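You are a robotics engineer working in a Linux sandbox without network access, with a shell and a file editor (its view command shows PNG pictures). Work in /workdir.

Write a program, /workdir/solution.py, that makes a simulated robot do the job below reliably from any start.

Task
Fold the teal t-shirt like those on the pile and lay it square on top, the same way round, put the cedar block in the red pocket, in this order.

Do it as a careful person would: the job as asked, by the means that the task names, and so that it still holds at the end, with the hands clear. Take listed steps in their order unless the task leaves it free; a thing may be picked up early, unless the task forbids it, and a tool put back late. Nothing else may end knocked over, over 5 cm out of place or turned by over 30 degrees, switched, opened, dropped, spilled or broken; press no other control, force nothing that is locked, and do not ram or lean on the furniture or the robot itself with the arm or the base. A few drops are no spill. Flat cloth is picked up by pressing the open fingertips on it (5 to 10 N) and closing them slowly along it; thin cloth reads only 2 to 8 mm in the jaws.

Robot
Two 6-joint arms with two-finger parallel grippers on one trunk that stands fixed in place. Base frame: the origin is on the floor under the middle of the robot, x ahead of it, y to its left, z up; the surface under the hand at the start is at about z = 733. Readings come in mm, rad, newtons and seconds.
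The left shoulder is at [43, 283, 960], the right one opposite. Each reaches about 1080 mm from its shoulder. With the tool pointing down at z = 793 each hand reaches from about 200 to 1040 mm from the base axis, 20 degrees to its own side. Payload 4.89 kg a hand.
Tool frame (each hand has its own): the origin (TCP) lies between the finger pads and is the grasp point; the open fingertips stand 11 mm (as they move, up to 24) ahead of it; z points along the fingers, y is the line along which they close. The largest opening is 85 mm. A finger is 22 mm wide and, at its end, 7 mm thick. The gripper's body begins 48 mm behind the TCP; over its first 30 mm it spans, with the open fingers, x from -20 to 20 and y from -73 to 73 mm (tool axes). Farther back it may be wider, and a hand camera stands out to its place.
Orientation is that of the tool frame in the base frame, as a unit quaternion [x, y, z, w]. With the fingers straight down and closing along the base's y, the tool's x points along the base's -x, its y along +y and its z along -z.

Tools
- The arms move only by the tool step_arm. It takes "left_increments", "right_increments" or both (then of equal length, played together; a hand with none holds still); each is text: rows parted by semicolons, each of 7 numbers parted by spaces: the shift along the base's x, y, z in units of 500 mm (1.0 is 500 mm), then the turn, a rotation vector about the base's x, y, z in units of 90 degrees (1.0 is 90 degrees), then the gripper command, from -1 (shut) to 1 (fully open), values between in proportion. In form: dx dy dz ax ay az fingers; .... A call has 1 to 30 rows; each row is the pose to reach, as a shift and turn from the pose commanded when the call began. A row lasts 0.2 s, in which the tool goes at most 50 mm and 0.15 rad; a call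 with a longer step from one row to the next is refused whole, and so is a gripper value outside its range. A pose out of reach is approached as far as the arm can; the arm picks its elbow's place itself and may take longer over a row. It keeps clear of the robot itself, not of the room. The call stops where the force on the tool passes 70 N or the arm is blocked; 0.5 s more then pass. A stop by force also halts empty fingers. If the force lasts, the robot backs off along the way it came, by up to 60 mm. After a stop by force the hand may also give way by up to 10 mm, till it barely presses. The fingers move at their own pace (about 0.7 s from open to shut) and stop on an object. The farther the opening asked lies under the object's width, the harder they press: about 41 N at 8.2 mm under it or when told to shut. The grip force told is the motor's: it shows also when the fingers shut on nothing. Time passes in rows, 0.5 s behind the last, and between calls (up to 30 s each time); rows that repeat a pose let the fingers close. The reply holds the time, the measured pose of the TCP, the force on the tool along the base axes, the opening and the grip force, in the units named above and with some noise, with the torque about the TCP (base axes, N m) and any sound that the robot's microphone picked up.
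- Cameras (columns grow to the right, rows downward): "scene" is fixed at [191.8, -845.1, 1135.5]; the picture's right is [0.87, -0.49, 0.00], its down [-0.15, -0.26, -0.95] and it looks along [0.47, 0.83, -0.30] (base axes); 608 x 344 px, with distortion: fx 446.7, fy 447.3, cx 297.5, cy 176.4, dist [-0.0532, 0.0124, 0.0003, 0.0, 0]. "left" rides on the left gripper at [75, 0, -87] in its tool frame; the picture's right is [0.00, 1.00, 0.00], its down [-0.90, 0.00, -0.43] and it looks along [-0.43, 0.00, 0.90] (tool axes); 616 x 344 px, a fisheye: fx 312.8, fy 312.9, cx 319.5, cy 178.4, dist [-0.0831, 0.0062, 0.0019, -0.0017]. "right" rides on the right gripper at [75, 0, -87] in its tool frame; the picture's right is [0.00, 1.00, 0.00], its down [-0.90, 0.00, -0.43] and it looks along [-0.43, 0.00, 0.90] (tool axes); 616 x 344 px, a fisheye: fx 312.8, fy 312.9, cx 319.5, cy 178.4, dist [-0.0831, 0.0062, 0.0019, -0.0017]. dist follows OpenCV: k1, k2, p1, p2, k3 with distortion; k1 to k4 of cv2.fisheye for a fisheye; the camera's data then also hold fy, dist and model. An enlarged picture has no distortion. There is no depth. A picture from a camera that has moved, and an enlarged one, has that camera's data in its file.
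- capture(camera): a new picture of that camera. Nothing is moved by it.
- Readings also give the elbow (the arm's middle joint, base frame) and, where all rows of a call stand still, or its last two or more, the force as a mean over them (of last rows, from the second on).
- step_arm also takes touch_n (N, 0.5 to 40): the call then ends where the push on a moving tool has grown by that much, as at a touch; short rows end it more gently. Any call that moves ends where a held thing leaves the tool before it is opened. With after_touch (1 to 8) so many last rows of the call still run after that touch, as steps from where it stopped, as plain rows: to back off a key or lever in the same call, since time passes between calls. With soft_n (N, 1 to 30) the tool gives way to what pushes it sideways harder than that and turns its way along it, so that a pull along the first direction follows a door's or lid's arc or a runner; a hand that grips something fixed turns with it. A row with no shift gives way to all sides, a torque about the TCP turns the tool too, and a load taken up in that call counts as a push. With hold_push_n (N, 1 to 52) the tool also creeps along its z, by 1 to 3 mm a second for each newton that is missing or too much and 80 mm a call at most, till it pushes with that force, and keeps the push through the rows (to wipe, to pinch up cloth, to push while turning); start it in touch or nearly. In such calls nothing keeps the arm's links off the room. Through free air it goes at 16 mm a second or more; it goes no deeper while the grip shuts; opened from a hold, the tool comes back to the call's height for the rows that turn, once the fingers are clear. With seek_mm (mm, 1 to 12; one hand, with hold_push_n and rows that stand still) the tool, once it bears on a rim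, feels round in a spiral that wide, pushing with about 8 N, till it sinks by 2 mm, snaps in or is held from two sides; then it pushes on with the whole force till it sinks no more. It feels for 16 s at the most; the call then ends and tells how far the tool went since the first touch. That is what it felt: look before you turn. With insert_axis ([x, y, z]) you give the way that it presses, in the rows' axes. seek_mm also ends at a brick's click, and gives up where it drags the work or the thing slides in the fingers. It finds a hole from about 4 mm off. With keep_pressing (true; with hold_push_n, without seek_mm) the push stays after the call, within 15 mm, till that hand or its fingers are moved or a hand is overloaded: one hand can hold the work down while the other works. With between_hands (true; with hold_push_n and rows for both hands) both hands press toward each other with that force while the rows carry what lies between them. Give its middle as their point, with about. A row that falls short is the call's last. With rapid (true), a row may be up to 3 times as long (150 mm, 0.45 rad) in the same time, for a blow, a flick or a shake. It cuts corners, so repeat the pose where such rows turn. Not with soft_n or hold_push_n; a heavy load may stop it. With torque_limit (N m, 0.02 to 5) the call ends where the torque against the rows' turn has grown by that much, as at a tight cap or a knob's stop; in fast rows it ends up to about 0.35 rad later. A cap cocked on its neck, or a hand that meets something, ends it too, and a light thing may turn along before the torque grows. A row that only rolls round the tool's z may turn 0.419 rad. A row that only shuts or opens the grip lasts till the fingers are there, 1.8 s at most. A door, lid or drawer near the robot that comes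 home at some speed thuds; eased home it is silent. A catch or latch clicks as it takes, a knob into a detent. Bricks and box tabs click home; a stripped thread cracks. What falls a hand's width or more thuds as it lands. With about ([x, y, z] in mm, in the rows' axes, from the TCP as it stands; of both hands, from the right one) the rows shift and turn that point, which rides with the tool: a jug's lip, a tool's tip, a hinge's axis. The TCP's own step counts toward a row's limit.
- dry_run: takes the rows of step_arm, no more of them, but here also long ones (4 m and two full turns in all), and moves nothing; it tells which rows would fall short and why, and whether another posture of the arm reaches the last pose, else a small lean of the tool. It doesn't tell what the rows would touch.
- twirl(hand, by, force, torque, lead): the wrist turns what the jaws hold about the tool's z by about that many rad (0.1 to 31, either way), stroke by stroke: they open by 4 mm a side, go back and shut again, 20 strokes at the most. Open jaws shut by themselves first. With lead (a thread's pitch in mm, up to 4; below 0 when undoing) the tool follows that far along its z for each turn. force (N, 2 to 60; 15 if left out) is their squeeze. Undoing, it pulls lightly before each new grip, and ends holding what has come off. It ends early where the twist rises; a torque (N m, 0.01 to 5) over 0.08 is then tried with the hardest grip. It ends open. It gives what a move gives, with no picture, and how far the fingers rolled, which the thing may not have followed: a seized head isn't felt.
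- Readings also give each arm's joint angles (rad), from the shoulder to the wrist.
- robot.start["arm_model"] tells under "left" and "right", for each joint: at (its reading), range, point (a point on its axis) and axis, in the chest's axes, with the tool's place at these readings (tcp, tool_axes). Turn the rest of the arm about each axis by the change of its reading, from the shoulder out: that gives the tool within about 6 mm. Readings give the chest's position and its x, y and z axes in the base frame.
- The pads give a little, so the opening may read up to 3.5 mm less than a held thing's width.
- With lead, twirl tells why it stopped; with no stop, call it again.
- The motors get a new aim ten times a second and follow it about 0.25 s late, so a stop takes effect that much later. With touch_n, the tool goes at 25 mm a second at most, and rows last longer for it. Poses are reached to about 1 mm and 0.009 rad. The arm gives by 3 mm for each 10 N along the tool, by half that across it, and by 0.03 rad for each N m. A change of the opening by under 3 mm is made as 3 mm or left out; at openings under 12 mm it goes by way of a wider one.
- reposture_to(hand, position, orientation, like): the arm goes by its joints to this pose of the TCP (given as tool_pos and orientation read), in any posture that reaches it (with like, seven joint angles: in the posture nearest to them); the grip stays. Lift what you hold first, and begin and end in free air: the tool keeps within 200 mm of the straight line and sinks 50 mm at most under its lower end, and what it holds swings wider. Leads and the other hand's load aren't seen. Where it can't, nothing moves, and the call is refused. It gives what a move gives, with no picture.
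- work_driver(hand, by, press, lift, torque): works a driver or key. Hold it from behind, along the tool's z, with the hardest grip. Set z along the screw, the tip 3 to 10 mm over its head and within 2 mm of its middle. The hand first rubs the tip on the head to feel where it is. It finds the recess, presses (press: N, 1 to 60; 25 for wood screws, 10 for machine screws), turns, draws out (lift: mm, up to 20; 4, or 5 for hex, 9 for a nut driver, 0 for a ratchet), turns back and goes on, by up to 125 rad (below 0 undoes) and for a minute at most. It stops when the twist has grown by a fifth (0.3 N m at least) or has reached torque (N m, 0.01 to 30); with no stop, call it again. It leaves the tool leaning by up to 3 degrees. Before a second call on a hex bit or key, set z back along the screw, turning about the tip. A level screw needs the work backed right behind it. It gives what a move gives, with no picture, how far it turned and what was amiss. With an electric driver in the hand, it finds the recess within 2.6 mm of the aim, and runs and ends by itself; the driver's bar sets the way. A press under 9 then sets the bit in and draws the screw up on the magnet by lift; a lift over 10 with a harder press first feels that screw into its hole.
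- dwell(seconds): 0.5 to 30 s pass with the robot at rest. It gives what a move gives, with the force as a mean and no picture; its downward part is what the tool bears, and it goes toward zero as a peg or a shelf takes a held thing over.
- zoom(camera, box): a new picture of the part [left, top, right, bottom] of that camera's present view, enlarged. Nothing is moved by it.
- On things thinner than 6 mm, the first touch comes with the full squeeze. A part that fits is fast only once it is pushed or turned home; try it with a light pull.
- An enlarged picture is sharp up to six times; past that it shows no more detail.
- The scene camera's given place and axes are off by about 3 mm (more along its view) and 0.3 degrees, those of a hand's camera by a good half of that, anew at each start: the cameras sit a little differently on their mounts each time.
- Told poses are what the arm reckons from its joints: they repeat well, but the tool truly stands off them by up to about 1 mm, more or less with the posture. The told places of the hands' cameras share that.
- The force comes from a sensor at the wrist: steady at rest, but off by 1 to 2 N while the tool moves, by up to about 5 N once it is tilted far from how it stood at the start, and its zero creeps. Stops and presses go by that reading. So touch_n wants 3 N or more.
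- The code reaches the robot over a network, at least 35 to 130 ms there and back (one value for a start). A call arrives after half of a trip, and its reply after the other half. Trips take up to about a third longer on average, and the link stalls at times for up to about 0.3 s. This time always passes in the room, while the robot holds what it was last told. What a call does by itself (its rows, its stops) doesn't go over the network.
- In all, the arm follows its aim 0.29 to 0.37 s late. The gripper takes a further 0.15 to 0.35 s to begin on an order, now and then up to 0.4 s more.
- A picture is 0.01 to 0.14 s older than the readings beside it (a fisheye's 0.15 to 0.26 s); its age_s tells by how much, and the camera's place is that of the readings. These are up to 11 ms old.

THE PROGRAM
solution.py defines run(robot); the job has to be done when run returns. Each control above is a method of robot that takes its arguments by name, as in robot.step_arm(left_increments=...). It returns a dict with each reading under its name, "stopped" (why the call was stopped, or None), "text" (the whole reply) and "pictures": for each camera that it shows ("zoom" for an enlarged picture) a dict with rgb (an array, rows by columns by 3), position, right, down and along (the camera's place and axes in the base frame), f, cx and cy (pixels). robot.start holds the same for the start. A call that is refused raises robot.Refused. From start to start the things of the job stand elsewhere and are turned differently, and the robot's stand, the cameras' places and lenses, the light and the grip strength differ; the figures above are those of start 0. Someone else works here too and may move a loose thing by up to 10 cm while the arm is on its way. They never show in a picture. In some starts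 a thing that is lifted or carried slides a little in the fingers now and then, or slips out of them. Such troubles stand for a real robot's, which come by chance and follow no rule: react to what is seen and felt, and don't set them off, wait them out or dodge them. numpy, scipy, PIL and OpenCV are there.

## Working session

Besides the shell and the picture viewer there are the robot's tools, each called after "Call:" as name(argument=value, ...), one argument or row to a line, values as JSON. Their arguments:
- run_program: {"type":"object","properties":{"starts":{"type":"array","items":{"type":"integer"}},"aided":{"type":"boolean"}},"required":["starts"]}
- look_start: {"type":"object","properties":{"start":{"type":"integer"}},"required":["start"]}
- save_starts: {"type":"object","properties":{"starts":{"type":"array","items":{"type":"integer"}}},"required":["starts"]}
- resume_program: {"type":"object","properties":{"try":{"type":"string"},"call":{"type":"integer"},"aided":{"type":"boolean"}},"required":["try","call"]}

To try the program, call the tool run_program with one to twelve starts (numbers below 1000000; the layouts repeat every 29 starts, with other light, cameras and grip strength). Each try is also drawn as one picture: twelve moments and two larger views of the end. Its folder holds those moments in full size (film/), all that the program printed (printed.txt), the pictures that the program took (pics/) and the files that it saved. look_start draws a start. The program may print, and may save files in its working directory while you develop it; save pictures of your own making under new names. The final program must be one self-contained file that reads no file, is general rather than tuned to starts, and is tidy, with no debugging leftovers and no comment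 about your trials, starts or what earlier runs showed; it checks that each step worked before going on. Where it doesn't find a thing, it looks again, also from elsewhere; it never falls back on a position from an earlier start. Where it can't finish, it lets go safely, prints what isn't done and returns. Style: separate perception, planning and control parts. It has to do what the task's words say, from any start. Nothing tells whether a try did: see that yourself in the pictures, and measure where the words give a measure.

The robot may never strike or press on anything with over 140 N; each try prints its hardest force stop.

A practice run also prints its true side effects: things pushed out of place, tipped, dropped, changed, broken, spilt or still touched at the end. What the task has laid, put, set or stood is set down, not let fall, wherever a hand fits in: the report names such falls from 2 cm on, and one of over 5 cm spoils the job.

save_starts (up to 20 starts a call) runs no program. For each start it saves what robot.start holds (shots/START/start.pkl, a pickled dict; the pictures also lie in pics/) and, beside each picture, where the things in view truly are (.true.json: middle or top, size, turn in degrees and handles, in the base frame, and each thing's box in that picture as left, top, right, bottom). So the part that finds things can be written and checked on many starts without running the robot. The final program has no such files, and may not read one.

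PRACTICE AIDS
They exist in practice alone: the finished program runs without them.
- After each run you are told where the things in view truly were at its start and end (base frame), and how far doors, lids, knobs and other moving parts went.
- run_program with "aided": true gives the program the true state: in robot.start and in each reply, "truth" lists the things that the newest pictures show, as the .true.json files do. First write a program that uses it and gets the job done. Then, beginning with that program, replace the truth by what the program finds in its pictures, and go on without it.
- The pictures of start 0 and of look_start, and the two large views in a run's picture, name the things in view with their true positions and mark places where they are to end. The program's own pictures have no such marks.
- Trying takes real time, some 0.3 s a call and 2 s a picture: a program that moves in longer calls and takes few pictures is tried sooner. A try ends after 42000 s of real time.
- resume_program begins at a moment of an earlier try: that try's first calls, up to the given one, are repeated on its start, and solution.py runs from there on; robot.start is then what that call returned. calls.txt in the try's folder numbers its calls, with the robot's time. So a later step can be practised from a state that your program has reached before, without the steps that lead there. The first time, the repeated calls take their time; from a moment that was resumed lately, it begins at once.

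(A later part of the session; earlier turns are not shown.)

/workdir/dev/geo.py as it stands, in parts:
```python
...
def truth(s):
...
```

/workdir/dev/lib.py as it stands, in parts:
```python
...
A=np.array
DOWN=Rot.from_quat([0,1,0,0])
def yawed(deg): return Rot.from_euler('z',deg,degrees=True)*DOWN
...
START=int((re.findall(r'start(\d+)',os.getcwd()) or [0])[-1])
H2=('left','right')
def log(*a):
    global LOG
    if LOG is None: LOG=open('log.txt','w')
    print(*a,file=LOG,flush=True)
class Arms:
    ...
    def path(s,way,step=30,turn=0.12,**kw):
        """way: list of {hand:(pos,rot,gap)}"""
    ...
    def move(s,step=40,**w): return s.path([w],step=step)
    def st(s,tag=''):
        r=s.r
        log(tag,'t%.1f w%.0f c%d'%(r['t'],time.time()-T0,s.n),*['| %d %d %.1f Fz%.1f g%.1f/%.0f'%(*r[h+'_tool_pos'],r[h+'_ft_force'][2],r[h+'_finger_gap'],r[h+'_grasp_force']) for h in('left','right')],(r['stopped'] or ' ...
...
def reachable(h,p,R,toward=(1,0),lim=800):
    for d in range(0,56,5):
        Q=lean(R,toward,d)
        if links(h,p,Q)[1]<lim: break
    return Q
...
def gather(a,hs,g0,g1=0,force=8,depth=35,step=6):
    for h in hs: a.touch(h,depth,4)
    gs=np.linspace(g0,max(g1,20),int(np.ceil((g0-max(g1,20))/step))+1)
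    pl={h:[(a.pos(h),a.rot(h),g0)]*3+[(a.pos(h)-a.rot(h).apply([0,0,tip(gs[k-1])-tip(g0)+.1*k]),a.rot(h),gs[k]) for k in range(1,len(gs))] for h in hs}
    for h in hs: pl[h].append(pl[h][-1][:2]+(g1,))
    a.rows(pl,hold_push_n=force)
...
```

Call:
run_program(
  starts=[11,40,69,98,127,156],
  aided=true,
)

```text
start 11: the program ran to its end; ended at 107 s after 47 calls; force stops 0; side effects: none; picture: runs/011_start11/film.png
truly, at the start (base frame, mm): teal t-shirt middle [728.0, 108.0, 740.0], its own corners (two of the hem, then the upper outer ends) [[959.0, -59.0, 739.0], [960.0, 274.0, 740.0], [614.0, 361.0, 740.0], [613.0, -144.0, 740.0]], the middle of its top edge [525.0, 109.0, 739.0], 100% lying open; cedar block middle [813.0, -212.0, 751.0], turned 177.0 degrees; red pocket top [500.0, 484.0, 742.0], turned -92.0 degrees; folded teal t-shirt middle [674.0, 515.0, 771.0]; folded teal t-shirt middle [668.0, 521.0, 751.0]; keeping tray middle [635.0, 520.0, 745.0], turned -92.0 degrees; sleeved postcard middle [880.0, 475.0, 738.0], turned 93.0 degrees; lot ticket middle [876.0, 645.0, 738.0], turned -90.0 degrees; library seal press lever middle [794.0, 823.0, 870.0], turned to -0.0 degrees (shut 0.0, open 26.0)
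truly, at the end (base frame, mm): teal t-shirt middle [635.0, 512.0, 799.0], its own corners (two of the hem, then the upper outer ends) [[733.0, 560.0, 783.0], [724.0, 506.0, 787.0], [656.0, 544.0, 809.0], [661.0, 467.0, 815.0]], the middle of its top edge [727.0, 517.0, 792.0], 23% lying open; cedar block middle [813.0, -212.0, 751.0], turned 177.0 degrees; red pocket top [500.0, 484.0, 742.0], turned -92.0 degrees; shallow basket middle [620.0, -298.0, 762.0], turned -89.0 degrees; folded teal t-shirt middle [674.0, 515.0, 770.0]; keeping tray middle [635.0, 520.0, 745.0], turned -92.0 degrees; folded teal t-shirt middle [668.0, 521.0, 751.0]; numbering press knob middle [846.0, -326.0, 813.0], turned to -0.0 degrees (shut 0.0, open 18.0); desk right top drawer middle [647.0, -165.0, 584.0], slid to 0.0 (shut 0.0, open 360.0); library seal press lever middle [794.0, 823.0, 870.0], turned to -0.0 degrees (shut 0.0, open 26.0)
truly, parts that move: library seal press lever turns from 0 (shut) to 26 (open) degrees: -0 at the start, -0 to -0 on the way, -0 at the end; postal scale tare key slides from 0 (shut) to 3 (open) mm: -0 at the start, -0 to -0 on the way, -0 at the end; postage printer print key slides from 0 (shut) to 3 (open) mm: -0 at the start, -0 to -0 on the way, -0 at the end; desk right top drawer slides from 0 (shut) to 360 (open) mm: 0 at the start, 0 to 0 on the way, 0 at the end; numbering press knob turns from 0 (shut) to 18 (open) degrees: -0 at the start, -0 to -0 on the way, -0 at the end; desk right second drawer slides from 0 (shut) to 360 (open) mm: 0 at the start, 0 to 0 on the way, 0 at the end; library seal press seal die slides from 0 (shut) to 16 (open) mm: -0 at the start, -0 to -0 on the way, -0 at the end; sleeve heat sealer bar turns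 from 0 (shut) to 24 (open) degrees: -0 at the start, -0 to -0 on the way, -0 at the end

start 40: the program ran to its end; ended at 108 s after 47 calls; force stops 0; side effects: none; picture: runs/011_start40/film.png
truly, at the start (base frame, mm): teal t-shirt middle [728.0, 108.0, 740.0], its own corners (two of the hem, then the upper outer ends) [[959.0, -59.0, 739.0], [960.0, 274.0, 740.0], [614.0, 361.0, 740.0], [612.0, -144.0, 740.0]], the middle of its top edge [525.0, 109.0, 739.0], 100% lying open; cedar block middle [813.0, -212.0, 751.0], turned 177.0 degrees; red pocket top [500.0, 484.0, 742.0], turned -92.0 degrees; shallow basket middle [620.0, -298.0, 762.0], turned -89.0 degrees; folded teal t-shirt middle [674.0, 515.0, 771.0]; keeping tray middle [635.0, 520.0, 745.0], turned -92.0 degrees; folded teal t-shirt middle [668.0, 521.0, 751.0]; numbering press knob middle [846.0, -326.0, 813.0], turned to -0.0 degrees (shut 0.0, open 18.0); numbering press middle [850.0, -326.0, 780.0], turned -88.0 degrees; desk right top drawer middle [647.0, -165.0, 584.0], slid to 0.0 (shut 0.0, open 360.0); sleeved postcard middle [880.0, 475.0, 738.0], turned 93.0 degrees
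truly, at the end (base frame, mm): teal t-shirt middle [624.0, 505.0, 797.0], its own corners (two of the hem, then the upper outer ends) [[702.0, 553.0, 783.0], [717.0, 496.0, 790.0], [644.0, 524.0, 793.0], [664.0, 462.0, 809.0]], the middle of its top edge [743.0, 513.0, 811.0], 23% lying open; cedar block middle [813.0, -212.0, 751.0], turned 177.0 degrees; red pocket top [500.0, 484.0, 742.0], turned -92.0 degrees; shallow basket middle [620.0, -298.0, 762.0], turned -89.0 degrees; folded teal t-shirt middle [674.0, 515.0, 770.0]; keeping tray middle [635.0, 520.0, 745.0], turned -92.0 degrees; folded teal t-shirt middle [668.0, 521.0, 751.0]; numbering press knob middle [846.0, -326.0, 813.0], turned to -0.0 degrees (shut 0.0, open 18.0); desk right top drawer middle [647.0, -165.0, 584.0], slid to 0.0 (shut 0.0, open 360.0); library seal press lever middle [794.0, 823.0, 870.0], turned to -0.0 degrees (shut 0.0, open 26.0)
truly, parts that move: numbering press knob turns from 0 (shut) to 18 (open) degrees: -0 at the start, -0 to -0 on the way, -0 at the end; desk right top drawer slides from 0 (shut) to 360 (open) mm: 0 at the start, 0 to 0 on the way, 0 at the end; postal scale tare key slides from 0 (shut) to 3 (open) mm: -0 at the start, -0 to -0 on the way, -0 at the end; postage printer print key slides from 0 (shut) to 3 (open) mm: -0 at the start, -0 to -0 on the way, -0 at the end; desk right second drawer slides from 0 (shut) to 360 (open) mm: 0 at the start, 0 to 0 on the way, 0 at the end; library seal press lever turns from 0 (shut) to 26 (open) degrees: -0 at the start, -0 to -0 on the way, -0 at the end; library seal press seal die slides from 0 (shut) to 16 (open) mm: -0 at the start, -0 to -0 on the way, -0 at the end; sleeve heat sealer bar turns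 from 0 (shut) to 24 (open) degrees: -0 at the start, -0 to -0 on the way, -0 at the end

start 69: the program ran to its end; ended at 106 s after 47 calls; force stops 0; side effects: none; picture: runs/011_start69/film.png
truly, at the start (base frame, mm): teal t-shirt middle [728.0, 108.0, 740.0], its own corners (two of the hem, then the upper outer ends) [[959.0, -59.0, 739.0], [960.0, 274.0, 740.0], [614.0, 361.0, 740.0], [612.0, -144.0, 740.0]], the middle of its top edge [525.0, 109.0, 739.0], 100% lying open; cedar block middle [813.0, -212.0, 751.0], turned 177.0 degrees; red pocket top [500.0, 484.0, 742.0], turned -92.0 degrees; folded teal t-shirt middle [674.0, 515.0, 771.0]; folded teal t-shirt middle [668.0, 521.0, 751.0]; keeping tray middle [635.0, 520.0, 745.0], turned -92.0 degrees; sleeved postcard middle [880.0, 475.0, 738.0], turned 93.0 degrees; lot ticket middle [876.0, 645.0, 738.0], turned -90.0 degrees
truly, at the end (base frame, mm): teal t-shirt middle [636.0, 514.0, 798.0], its own corners (two of the hem, then the upper outer ends) [[722.0, 561.0, 787.0], [731.0, 497.0, 791.0], [648.0, 538.0, 800.0], [675.0, 469.0, 808.0]], the middle of its top edge [750.0, 497.0, 810.0], 25% lying open; cedar block middle [813.0, -212.0, 751.0], turned 177.0 degrees; red pocket top [500.0, 484.0, 742.0], turned -92.0 degrees; shallow basket middle [620.0, -298.0, 762.0], turned -89.0 degrees; folded teal t-shirt middle [674.0, 515.0, 770.0]; keeping tray middle [635.0, 520.0, 745.0], turned -92.0 degrees; folded teal t-shirt middle [668.0, 521.0, 751.0]; numbering press knob middle [846.0, -326.0, 813.0], turned to -0.0 degrees (shut 0.0, open 18.0); desk right top drawer middle [647.0, -165.0, 584.0], slid to 0.0 (shut 0.0, open 360.0); library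 seal press lever middle [794.0, 823.0, 870.0], turned to -0.0 degrees (shut 0.0, open 26.0)
truly, parts that move: postal scale tare key slides from 0 (shut) to 3 (open) mm: -0 at the start, -0 to -0 on the way, -0 at the end; postage printer print key slides from 0 (shut) to 3 (open) mm: -0 at the start, -0 to -0 on the way, -0 at the end; desk right top drawer slides from 0 (shut) to 360 (open) mm: 0 at the start, 0 to 0 on the way, 0 at the end; numbering press knob turns from 0 (shut) to 18 (open) degrees: -0 at the start, -0 to -0 on the way, -0 at the end; desk right second drawer slides from 0 (shut) to 360 (open) mm: 0 at the start, 0 to 0 on the way, 0 at the end; library seal press lever turns from 0 (shut) to 26 (open) degrees: -0 at the start, -0 to -0 on the way, -0 at the end; library seal press seal die slides from 0 (shut) to 16 (open) mm: -0 at the start, -0 to -0 on the way, -0 at the end; sleeve heat sealer bar turns from 0 (shut) to 24 (open) degrees: -0 at the start, -0 to -0 on the way, -0 at the end

start 98: the program ran to its end; ended at 104 s after 47 calls; force stops 0; side effects: none; picture: runs/011_start98/film.png
truly, at the start (base frame, mm): teal t-shirt middle [728.0, 108.0, 740.0], its own corners (two of the hem, then the upper outer ends) [[959.0, -59.0, 739.0], [960.0, 274.0, 740.0], [614.0, 361.0, 740.0], [613.0, -144.0, 740.0]], the middle of its top edge [525.0, 109.0, 739.0], 100% lying open; cedar block middle [813.0, -212.0, 751.0], turned 177.0 degrees; red pocket top [500.0, 484.0, 742.0], turned -92.0 degrees; folded teal t-shirt middle [674.0, 515.0, 771.0]; folded teal t-shirt middle [668.0, 521.0, 751.0]; keeping tray middle [635.0, 520.0, 745.0], turned -92.0 degrees; shallow basket middle [620.0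, -298.0, 762.0], turned -89.0 degrees; sleeved postcard middle [880.0, 475.0, 738.0], turned 93.0 degrees; numbering press knob middle [846.0, -326.0, 813.0], turned to -0.0 degrees (shut 0.0, open 18.0)
truly, at the end (base frame, mm): teal t-shirt middle [607.0, 513.0, 790.0], its own corners (two of the hem, then the upper outer ends) [[708.0, 556.0, 786.0], [713.0, 489.0, 793.0], [618.0, 546.0, 788.0], [637.0, 459.0, 798.0]], the middle of its top edge [716.0, 514.0, 795.0], 26% lying open; cedar block middle [813.0, -212.0, 751.0], turned 177.0 degrees; red pocket top [500.0, 484.0, 742.0], turned -92.0 degrees; shallow basket middle [620.0, -298.0, 762.0], turned -89.0 degrees; folded teal t-shirt middle [674.0, 515.0, 770.0]; keeping tray middle [635.0, 520.0, 745.0], turned -92.0 degrees; folded teal t-shirt middle [668.0, 521.0, 751.0]; numbering press knob middle [846.0, -326.0, 813.0], turned to -0.0 degrees (shut 0.0, open 18.0); desk right top drawer middle [647.0, -165.0, 584.0], slid to 0.0 (shut 0.0, open 360.0); library seal press lever middle [794.0, 823.0, 870.0], turned to -0.0 degrees (shut 0.0, open 26.0)
truly, parts that move: numbering press knob turns from 0 (shut) to 18 (open) degrees: -0 at the start, -0 to -0 on the way, -0 at the end; postal scale tare key slides from 0 (shut) to 3 (open) mm: -0 at the start, -0 to -0 on the way, -0 at the end; postage printer print key slides from 0 (shut) to 3 (open) mm: -0 at the start, -0 to -0 on the way, -0 at the end; desk right top drawer slides from 0 (shut) to 360 (open) mm: 0 at the start, 0 to 0 on the way, 0 at the end; desk right second drawer slides from 0 (shut) to 360 (open) mm: 0 at the start, 0 to 0 on the way, 0 at the end; library seal press lever turns from 0 (shut) to 26 (open) degrees: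 -0 at the start, -0 to -0 on the way, -0 at the end; library seal press seal die slides from 0 (shut) to 16 (open) mm: -0 at the start, -0 to -0 on the way, -0 at the end; sleeve heat sealer bar turns from 0 (shut) to 24 (open) degrees: -0 at the start, -0 to -0 on the way, -0 at the end

start 127: the program ran to its end; ended at 105 s after 47 calls; force stops 0; side effects: none; picture: runs/011_start127/film.png
truly, at the start (base frame, mm): teal t-shirt middle [728.0, 108.0, 740.0], its own corners (two of the hem, then the upper outer ends) [[959.0, -59.0, 739.0], [960.0, 274.0, 740.0], [614.0, 361.0, 740.0], [612.0, -144.0, 740.0]], the middle of its top edge [525.0, 109.0, 739.0], 100% lying open; cedar block middle [813.0, -212.0, 751.0], turned 177.0 degrees; red pocket top [500.0, 484.0, 742.0], turned -92.0 degrees; shallow basket middle [620.0, -298.0, 762.0], turned -89.0 degrees; numbering press knob middle [846.0, -326.0, 813.0], turned to -0.0 degrees (shut 0.0, open 18.0); folded teal t-shirt middle [674.0, 515.0, 771.0]; keeping tray middle [635.0, 520.0, 745.0], turned -92.0 degrees; folded teal t-shirt middle [668.0, 521.0, 751.0]
truly, at the end (base frame, mm): teal t-shirt middle [626.0, 522.0, 795.0], its own corners (two of the hem, then the upper outer ends) [[714.0, 575.0, 784.0], [732.0, 509.0, 793.0], [629.0, 588.0, 794.0], [663.0, 463.0, 811.0]], the middle of its top edge [745.0, 520.0, 794.0], 24% lying open; cedar block middle [813.0, -212.0, 751.0], turned 177.0 degrees; red pocket top [500.0, 484.0, 742.0], turned -92.0 degrees; shallow basket middle [620.0, -298.0, 762.0], turned -89.0 degrees; folded teal t-shirt middle [674.0, 515.0, 770.0]; keeping tray middle [635.0, 520.0, 745.0], turned -92.0 degrees; folded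 teal t-shirt middle [668.0, 521.0, 751.0]; numbering press knob middle [846.0, -326.0, 813.0], turned to -0.0 degrees (shut 0.0, open 18.0); desk right top drawer middle [647.0, -165.0, 584.0], slid to 0.0 (shut 0.0, open 360.0); library seal press lever middle [794.0, 823.0, 870.0], turned to -0.0 degrees (shut 0.0, open 26.0)
truly, parts that move: numbering press knob turns from 0 (shut) to 18 (open) degrees: -0 at the start, -0 to -0 on the way, -0 at the end; postal scale tare key slides from 0 (shut) to 3 (open) mm: -0 at the start, -0 to -0 on the way, -0 at the end; desk right top drawer slides from 0 (shut) to 360 (open) mm: 0 at the start, 0 to 0 on the way, 0 at the end; desk right second drawer slides from 0 (shut) to 360 (open) mm: 0 at the start, 0 to 0 on the way, 0 at the end; library seal press lever turns from 0 (shut) to 26 (open) degrees: -0 at the start, -0 to -0 on the way, -0 at the end; library seal press seal die slides from 0 (shut) to 16 (open) mm: -0 at the start, -0 to -0 on the way, -0 at the end; sleeve heat sealer bar turns from 0 (shut) to 24 (open) degrees: -0 at the start, -0 to -0 on the way, -0 at the end

start 156: the program ran to its end; ended at 106 s after 47 calls; force stops 0; side effects: none; picture: runs/011_start156/film.png
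truly, at the start (base frame, mm): teal t-shirt middle [728.0, 108.0, 740.0], its own corners (two of the hem, then the upper outer ends) [[959.0, -59.0, 739.0], [960.0, 274.0, 740.0], [614.0, 361.0, 740.0], [613.0, -144.0, 740.0]], the middle of its top edge [525.0, 109.0, 739.0], 100% lying open; cedar block middle [813.0, -212.0, 751.0], turned 177.0 degrees; red pocket top [500.0, 484.0, 742.0], turned -92.0 degrees; keeping tray middle [635.0, 520.0, 745.0], turned -92.0 degrees; folded teal t-shirt middle [674.0, 515.0, 771.0]; shallow basket middle [620.0, -298.0, 762.0], turned -89.0 degrees; folded teal t-shirt middle [668.0, 521.0, 751.0]; numbering press knob middle [846.0, -326.0, 813.0], turned to -0.0 degrees (shut 0.0, open 18.0)
truly, at the end (base frame, mm): teal t-shirt middle [609.0, 513.0, 790.0], its own corners (two of the hem, then the upper outer ends) [[711.0, 566.0, 784.0], [696.0, 493.0, 783.0], [627.0, 565.0, 795.0], [647.0, 447.0, 799.0]], the middle of its top edge [721.0, 505.0, 783.0], 24% lying open; cedar block middle [813.0, -212.0, 751.0], turned 177.0 degrees; red pocket top [500.0, 484.0, 742.0], turned -92.0 degrees; shallow basket middle [620.0, -298.0, 762.0], turned -89.0 degrees; folded teal t-shirt middle [674.0, 515.0, 770.0]; keeping tray middle [635.0, 520.0, 745.0], turned -92.0 degrees; folded teal t-shirt middle [668.0, 521.0, 751.0]; numbering press knob middle [846.0, -326.0, 813.0], turned to -0.0 degrees (shut 0.0, open 18.0); desk right top drawer middle [647.0, -165.0, 584.0], slid to 0.0 (shut 0.0, open 360.0); library seal press lever middle [794.0, 823.0, 870.0], turned to -0.0 degrees (shut 0.0, open 26.0)
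truly, parts that move: numbering press knob turns from 0 (shut) to 18 (open) degrees: -0 at the start, -0 to -0 on the way, -0 at the end; postal scale tare key slides from 0 (shut) to 3 (open) mm: -0 at the start, -0 to -0 on the way, -0 at the end; postage printer print key slides from 0 (shut) to 3 (open) mm: -0 at the start, -0 to -0 on the way, -0 at the end; desk right top drawer slides from 0 (shut) to 360 (open) mm: 0 at the start, 0 to 0 on the way, 0 at the end; desk right second drawer slides from 0 (shut) to 360 (open) mm: 0 at the start, 0 to 0 on the way, 0 at the end; library seal press lever turns from 0 (shut) to 26 (open) degrees: -0 at the start, -0 to -0 on the way, -0 at the end; library seal press seal die slides from 0 (shut) to 16 (open) mm: -0 at the start, -0 to -0 on the way, -0 at the end; sleeve heat sealer bar turns from 0 (shut) to 24 (open) degrees: -0 at the start, -0 to -0 on the way, -0 at the end
```

```bash
cd /workdir && python3 dev/show.py 0,1,2,3,5,6 '^(4|3|g|STOP)'
```

```text
## 011_start11
g side 10.1/1 2.8/85
g hem 2.8/84 3.1/85
3 centre 619 173 749 corners 709 83 761 701 286 754 536 281 753 532 79 747 top_z 776 own_corners 652 288 742 602 288 739 660 186 753 568 194 746 neck 616 275 739
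g nose 4.8/52 26.0/0
4 centre 635 512 799 corners 557 420 804 742 448 799 731 569 793 546 592 792 top_z 834 own_corners 733 560 783 724 506 787 656 544 809 661 467 815 neck 727 517 792
## 011_start40
g side 2.3/7 4.0/8
g hem 5.2/26 3.6/26
3 centre 634 176 750 corners 558 74 768 733 90 748 735 279 759 528 257 745 top_z 778 own_corners 678 293 755 606 276 747 650 192 759 572 199 743 neck 618 281 739
g nose 8.8/25 26.5/0
4 centre 624 505 797 corners 547 422 811 756 473 783 713 573 793 537 587 795 top_z 831 own_corners 702 553 783 717 496 790 644 524 793 664 462 809 neck 743 513 811
## 011_start69
g side 2.4/18 3.7/35
g hem 2.7/88 2.4/88
3 centre 643 175 749 corners 555 78 751 745 89 744 734 290 757 561 277 761 top_z 775 own_corners 687 293 753 612 286 743 665 188 751 603 206 744 neck 629 279 739
g nose 6.1/50 26.5/0
4 centre 636 514 798 corners 559 421 792 758 470 786 728 591 796 546 600 795 top_z 828 own_corners 722 561 787 731 497 791 648 538 800 675 469 808 neck 750 497 810
## 011_start98
g side 2.1/30 2.1/82
g hem 2.9/82 3.6/82
3 centre 614 178 750 corners 704 79 748 696 295 760 539 295 742 526 84 751 top_z 783 own_corners 653 299 752 589 296 741 645 190 753 559 203 744 neck 616 278 739
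g nose 8.4/82 25.6/0
4 centre 607 513 790 corners 519 429 787 700 423 808 704 600 806 512 601 776 top_z 820 own_corners 708 556 786 713 489 793 618 546 788 637 459 798 neck 716 514 795
## 011_start127
g side 3.6/6 4.3/6
g hem 7.6/6 7.2/15
3 centre 649 179 751 corners 730 93 760 728 289 768 567 283 741 567 92 745 top_z 781 own_corners 672 294 749 637 297 741 708 194 751 587 194 752 neck 638 283 739
g nose 7.9/25 25.9/0
4 centre 626 522 795 corners 545 434 788 753 472 783 728 596 787 528 587 797 top_z 825 own_corners 714 575 784 732 509 793 629 588 794 663 463 811 neck 745 520 794
## 011_start156
g side 2.4/7 1.9/59
g hem 2.7/58 1.9/59
3 centre 628 170 750 corners 548 80 746 715 81 749 713 285 762 533 268 742 top_z 782 own_corners 657 290 744 609 279 743 677 191 754 561 191 751 neck 612 274 739
g nose 10.5/55 25.9/0
4 centre 609 513 790 corners 520 434 769 727 437 789 721 584 794 521 596 777 top_z 818 own_corners 711 566 784 696 493 783 627 565 795 647 447 799 neck 721 505 783
```

View /workdir/dev/v.jpg

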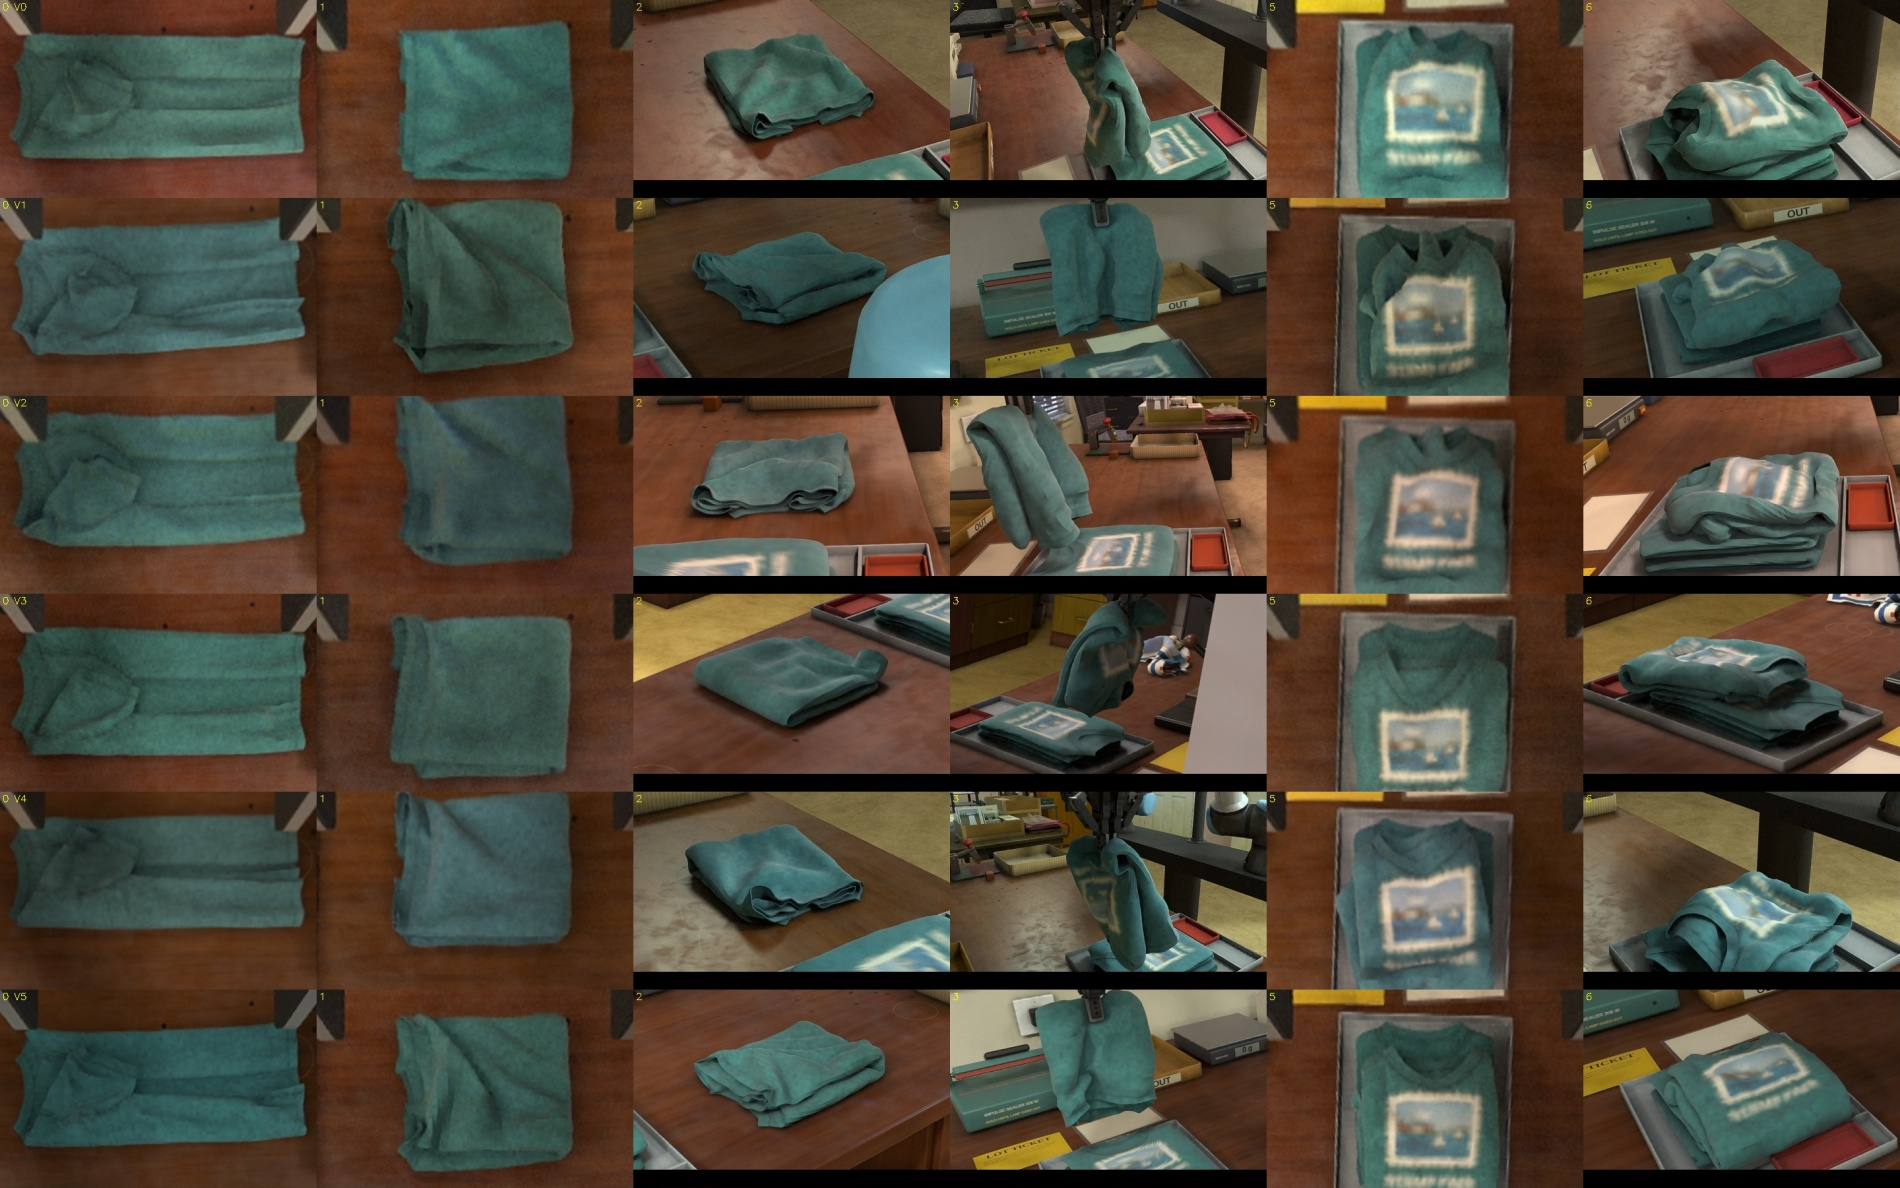

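```bash
cd /workdir && cp solution.py dev/exp_A2.py
python3 - <<'E'
import cv2,numpy as np,glob
o=[]
for s in (98,156):
    im=cv2.imread(f'/workdir/runs/011_start{s}/sheet0.jpg'); t=[im[i:i+300,j:j+480] for i in range(0,len(im),300) for j in(0,480,960)]
    o+=[np.hstack([t[0],t[1],t[2]]),np.hstack([t[3],t[4],t[6]])]
cv2.imwrite('/workdir/dev/v.jpg',np.vstack(o))
E
grep -h '^[12] ' runs/011_start98/log.txt runs/011_start156/log.txt runs/011_start40/log.txt| tr -d "[]{}',:"; ls runs/011_start98 runs/011_start98/pics runs/011_start98/film; cat runs/011_start98/calls.txt | cut -c1-60 | tr '\n' ';'
```

```text
1 centre 734 96 743 corners 605 -133 754 856 -129 751 843 289 744 520 203 742 top_z 763 own_corners 795 -133 745 607 -133 742 520 203 742 707 217 748 neck 762 295 740
2 centre 616 91 745 corners 706 -136 751 699 282 746 525 274 744 534 -138 742 top_z 766 own_corners 644 -140 746 591 -128 754 649 198 755 562 211 745 neck 618 288 739
1 centre 733 95 742 corners 610 -139 739 854 -131 744 848 286 747 516 203 743 top_z 757 own_corners 784 -130 745 610 -139 739 516 203 743 700 216 748 neck 763 293 739
2 centre 628 91 744 corners 556 -143 740 724 -127 743 705 280 748 541 284 743 top_z 766 own_corners 655 -130 745 614 -133 757 680 200 755 565 205 755 neck 620 286 739
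1 centre 733 97 742 corners 596 -131 746 855 -128 750 842 290 744 521 205 741 top_z 762 own_corners 792 -133 745 605 -131 739 521 205 741 708 217 746 neck 761 295 739
2 centre 629 92 745 corners 561 -138 750 739 -122 749 710 279 750 533 266 752 top_z 769 own_corners 676 -132 745 601 -127 763 644 196 762 572 207 745 neck 622 287 739
runs/011_start98:
calls.txt
film
film.png
log.txt
pics
printed.txt
sheet0.jpg
solution.py

runs/011_start98/film:
00_0s.png
01_15s.png
02_21s.png
03_29s.png
04_37s.png
05_52s.png
06_58s.png
07_71s.png
08_78s.png
09_90s.png
10_96s.png
11_104s.png

runs/011_start98/pics:
000_left.json
000_left.png
000_right.json
000_right.png
000_scene.json
000_scene.png
013_scene.json
013_scene.png
027_right.json
027_right.png
042_left.json
042_left.png
043_zoom.json
043_zoom.png
052_zoom.json
052_zoom.png
055_zoom.json
055_zoom.png
061_left.json
061_left.png
062_zoom.json
062_zoom.png
1 3.5 s step_arm;2 4.9 s step_arm;3 6.4 s step_arm;4 7.2 s step_arm;5 9.0 s step_arm;6 15.3 s step_arm;7 20.8 s step_arm;8 22.2 s step_arm;9 23.6 s step_arm;10 23.6 s capture;11 26.3 s step_arm;12 27.7 s step_arm;13 29.1 s step_arm;14 30.0 s step_arm;15 31.5 s step_arm;16 36.6 s step_arm;17 37.9 s step_arm;18 39.8 s step_arm;19 43.3 s step_arm;20 46.8 s step_arm;21 46.9 s capture;22 52.2 s step_arm;23 54.1 s step_arm;24 56.0 s step_arm;25 56.9 s step_arm;26 58.4 s step_arm;27 64.1 s step_arm;28 65.5 s step_arm;29 67.4 s step_arm;30 71.1 s step_arm;31 73.4 s step_arm;32 73.4 s capture;33 73.5 s zoom;34 75.8 s step_arm;35 78.1 s step_arm;36 83.2 s step_arm;37 86.7 s step_arm;38 90.2 s step_arm;39 90.2 s zoom;40 95.5 s step_arm;41 95.6 s zoom;42 96.9 s step_arm;43 98.2 s step_arm;44 101.9 s step_arm;45 104.0 s step_arm;46 104.1 s capture;47 104.2 s zoom;
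```

View /workdir/dev/v.jpg

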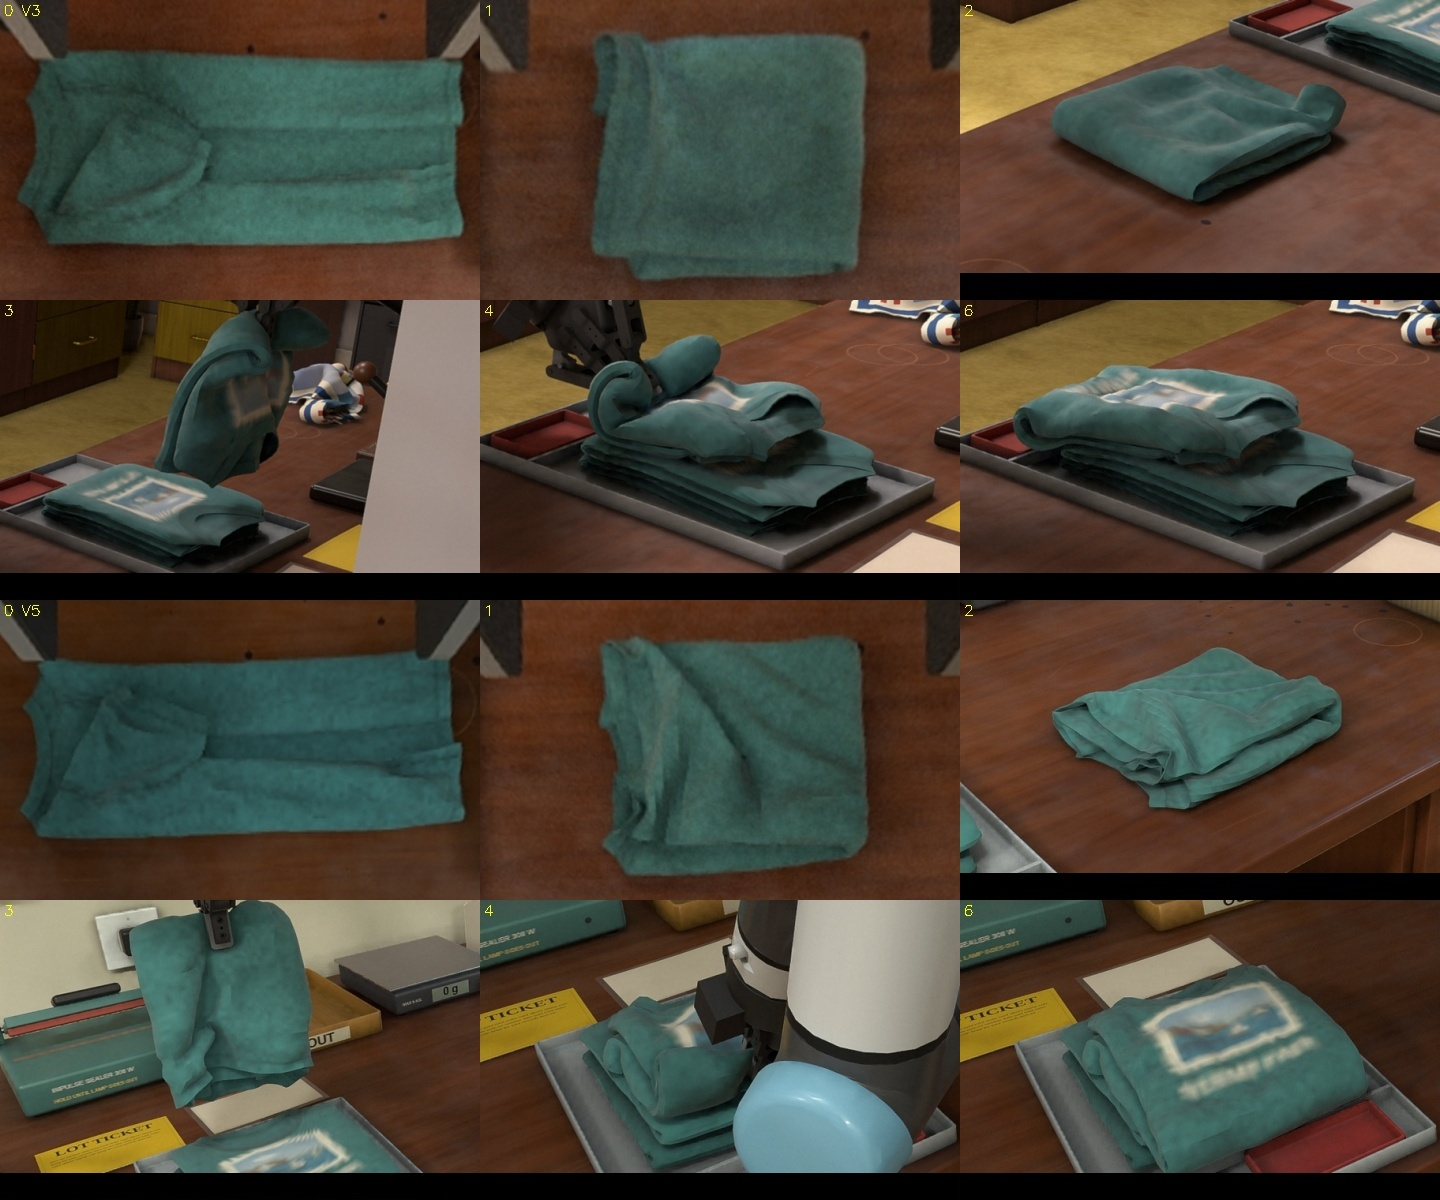

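View /workdir/dev/o1.jpg

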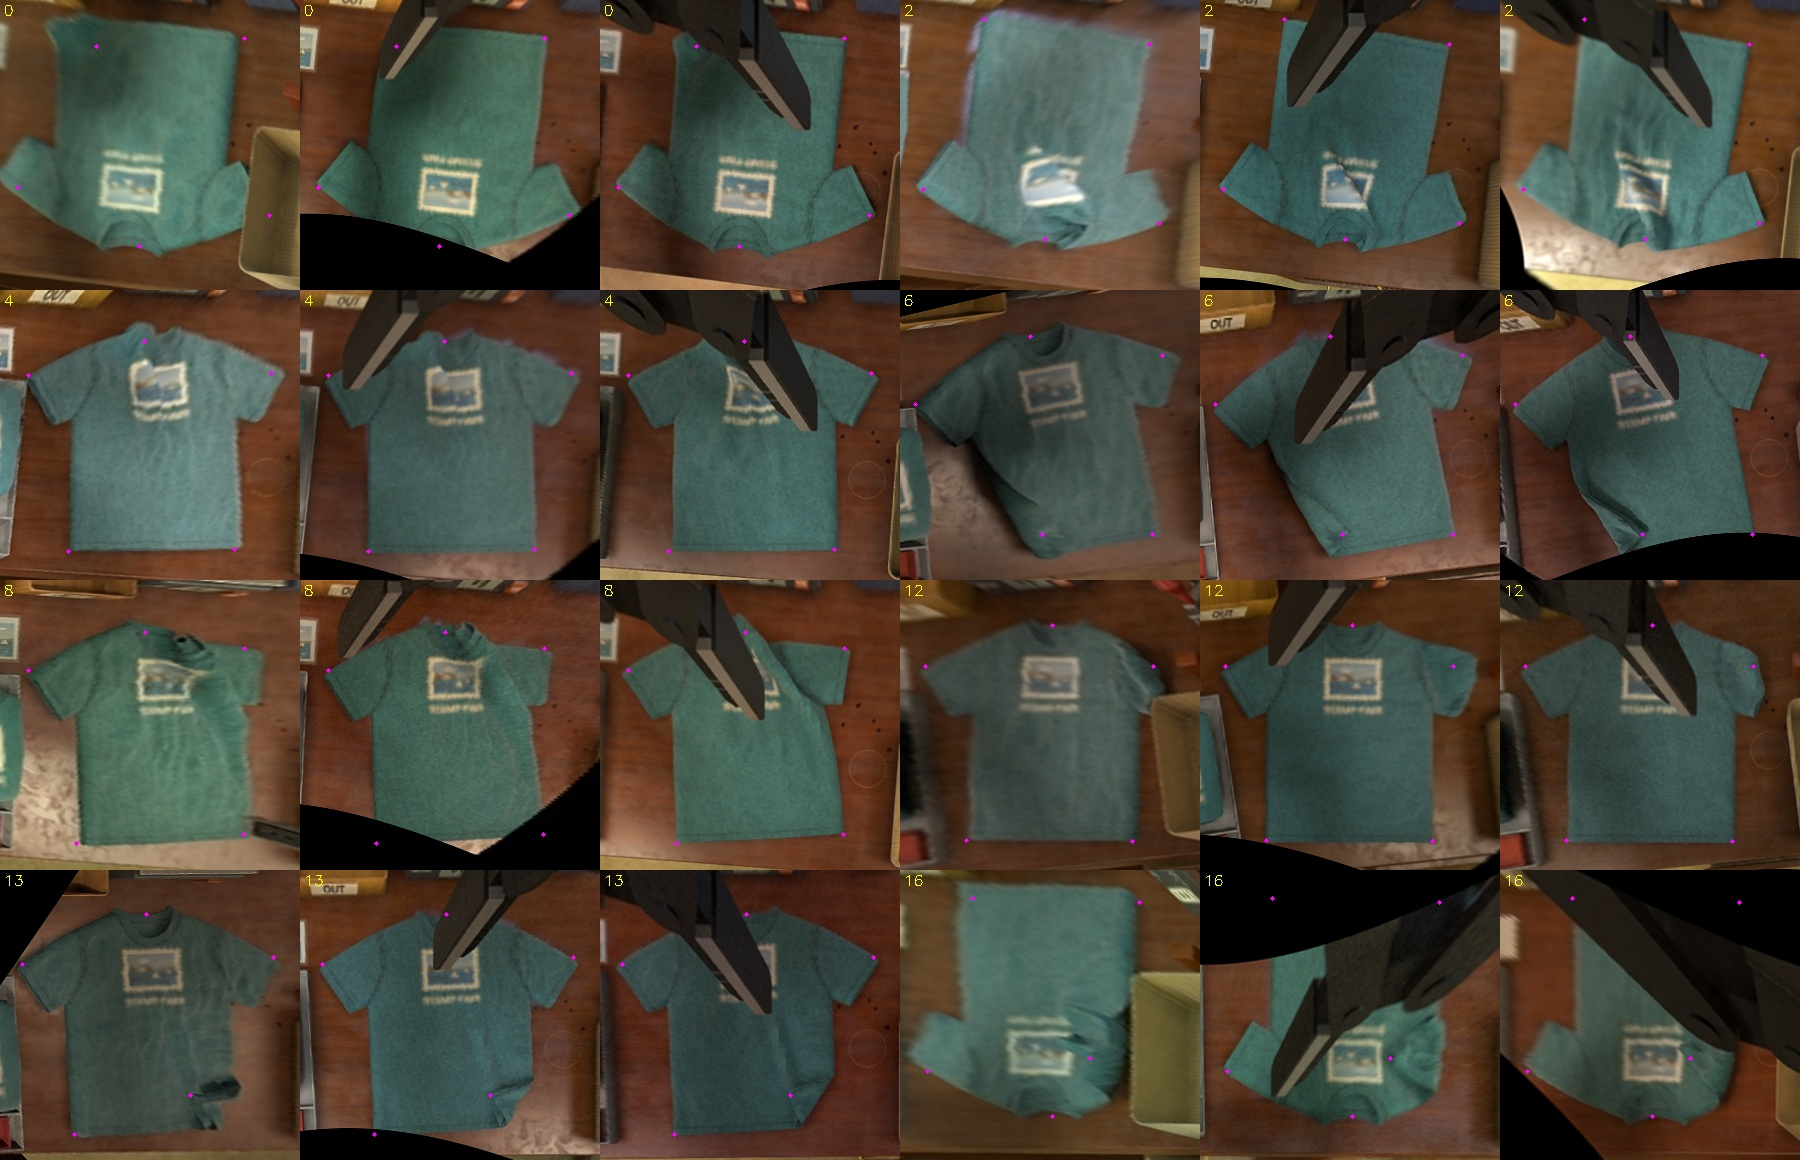

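```bash
cd /workdir && cat runs/011_start98/pics/042_left.json; echo; python3 - <<'E'
import cv2,numpy as np,glob,json,sys
sys.path.insert(0,'dev')
from lib import *
ims=np.array([cv2.imread(f) for f in glob.glob('shots/*/pics/000_left.png')+glob.glob('shots/*/pics/000_right.png') if cv2.imread(f).shape==(344,616,3)])
print(len(ims))
for s in range(0,29,3):
    c=json.load(open(f'shots/{s}/pics/000_left.json')); st=pickle.load(open(f'shots/{s}/start.pkl','rb'))
    R=Rot.from_quat(st['left_orientation'])
    print(s,cv2.imread(f'shots/{s}/pics/000_left.png').shape,c.get('model'),c['f'],c['cx'],c['cy'],R.inv().apply(A(c['position'])-st['left_tool_pos']).round(),R.inv().apply(c['along']).round(2),st['left_tool_pos'],st['right_tool_pos'])
print(st.keys()); print(st['text'][:300])
E
```

```text
{"position": [432.7, 188.5, 1138.6], "right": [0.0005, 1.0, 0.0002], "down": [0.904, -0.0005, 0.4276], "along": [0.4276, -0.0, -0.904], "f": 312.8, "cx": 319.5, "cy": 178.4, "fy": 312.9, "dist": [-0.0831, 0.0062, 0.0019, -0.0017], "model": "fisheye", "age_s": 0.19}
58
0 (344, 616, 3) fisheye 312.8 319.5 178.4 [ 75.   0. -87.] [-0.43 -0.    0.9 ] [708.6, 205.7, 972.1] [584.0, -359.9, 1022.0]
3 (344, 616, 3) fisheye 312.8 319.5 178.4 [ 75.   0. -86.] [-0.43  0.    0.9 ] [526.3, 193.1, 1032.6] [696.9, -372.5, 1035.1]
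6 (344, 616, 3) fisheye 312.8 319.5 178.4 [ 75.   0. -87.] [-0.43 -0.    0.9 ] [512.1, 332.5, 1032.9] [639.8, -136.9, 975.8]
9 (344, 616, 3) fisheye 312.8 319.5 178.4 [ 75.   0. -86.] [-0.43 -0.    0.9 ] [593.5, 161.5, 1031.3] [615.1, -307.4, 992.5]
12 (344, 616, 3) fisheye 312.8 319.5 178.4 [ 75.   0. -87.] [-0.43 -0.    0.9 ] [619.1, 467.6, 1051.8] [544.7, -133.2, 1020.4]
15 (344, 616, 3) fisheye 312.8 319.5 178.4 [ 75.   0. -86.] [-0.43 -0.    0.9 ] [706.2, 229.3, 1001.7] [642.8, -337.9, 964.1]
18 (344, 616, 3) fisheye 312.8 319.5 178.4 [ 75.  -0. -87.] [-0.43  0.    0.9 ] [548.7, 388.3, 1072.0] [544.8, -131.0, 1048.2]
21 (344, 616, 3) fisheye 312.8 319.5 178.4 [ 75.   1. -86.] [-0.43  0.    0.9 ] [499.4, 343.6, 1048.2] [558.4, -50.3, 1047.3]
24 (344, 616, 3) fisheye 312.8 319.5 178.4 [ 75.   0. -86.] [-0.43  0.    0.9 ] [500.5, 388.1, 1049.4] [554.9, -79.9, 1043.5]
27 (344, 616, 3) fisheye 312.8 319.5 178.4 [ 75.   0. -87.] [-0.43  0.    0.9 ] [610.9, 359.7, 971.7] [540.3, -149.2, 1050.6]
dict_keys(['stopped', 'text', 't', 'left_tool_pos', 'left_orientation', 'left_ft_force', 'left_moment', 'left_finger_gap', 'left_grasp_force', 'left_joint angles', 'left_elbow', 'right_tool_pos', 'right_orientation', 'right_ft_force', 'right_moment', 'right_finger_gap', 'right_grasp_force', 'right_joint angles', 'right_elbow', 'chest position', 'chest axes', 'pictures', 'arm_model'])
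t: 0.0
left_tool_pos: [610.9, 359.7, 971.7]
left_orientation: [0.0, 1.0, 0.0, 0.0]
left_ft_force: [0.0, 0.0, 0.0]
left_moment: [0.0, 0.0, 0.0]
left_finger_gap: 85.1
left_grasp_force: 0.1
left_joint angles: [-0.134, 0.192, 0.0, 1.81, 2.002, 1.571, -0.134]
left_elbow: [141.0, 424.0, 1377.0]
right_tool
```

```bash
cd /workdir && cat > solution.py <<'E'
import sys; sys.path.insert(0,'/workdir/dev')
from lib import *
def run(robot):
    a=Arms(robot); t=truth(START); Z=733
    def snap():
        for h in H2: robot.capture(camera=h)
    a.move(left=([500,400,Z+390],DOWN,85),right=([500,-120,Z+390],DOWN,85)); snap()
    a.move(left=([720,280,Z+360],DOWN,85),right=([720,-220,Z+360],DOWN,85)); snap()
    b=A(t['cedar block']['centre']); p=A(t['folded teal t-shirt']['centre'])
    P=b+[-30,0,170]; Q=p+[-20,0,230]
    a.move(left=(Q,reachable('left',Q,DOWN)),right=(P,reachable('right',P,DOWN))); snap()
    P=b+[0,0,70]; Q=p+[-180,-30,200]
    a.move(left=(Q,reachable('left',Q,DOWN)),right=(P,reachable('right',P,DOWN))); snap()
    for yaw in (-90,90):
      for y0 in (-50,60,180):
        a.move(left=([520,y0+200,Z+400],yawed(0)),right=([520,y0-200,Z+400],yawed(0)))
        for z in (400,140):
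            a.move(left=([520,y0+200,Z+z],yawed(yaw)),right=([520,y0-200,Z+z],yawed(yaw)))
            rows=';'.join('%f 0 0 0 0 0 1'%(-k*.04) for k in range(1,14))
            r=robot.dry_run(left_increments=rows,right_increments=rows); log(yaw,y0,z,r['text'][:400].replace('\n',' | '))
        if START: return
E
```

```text
(no output)
```

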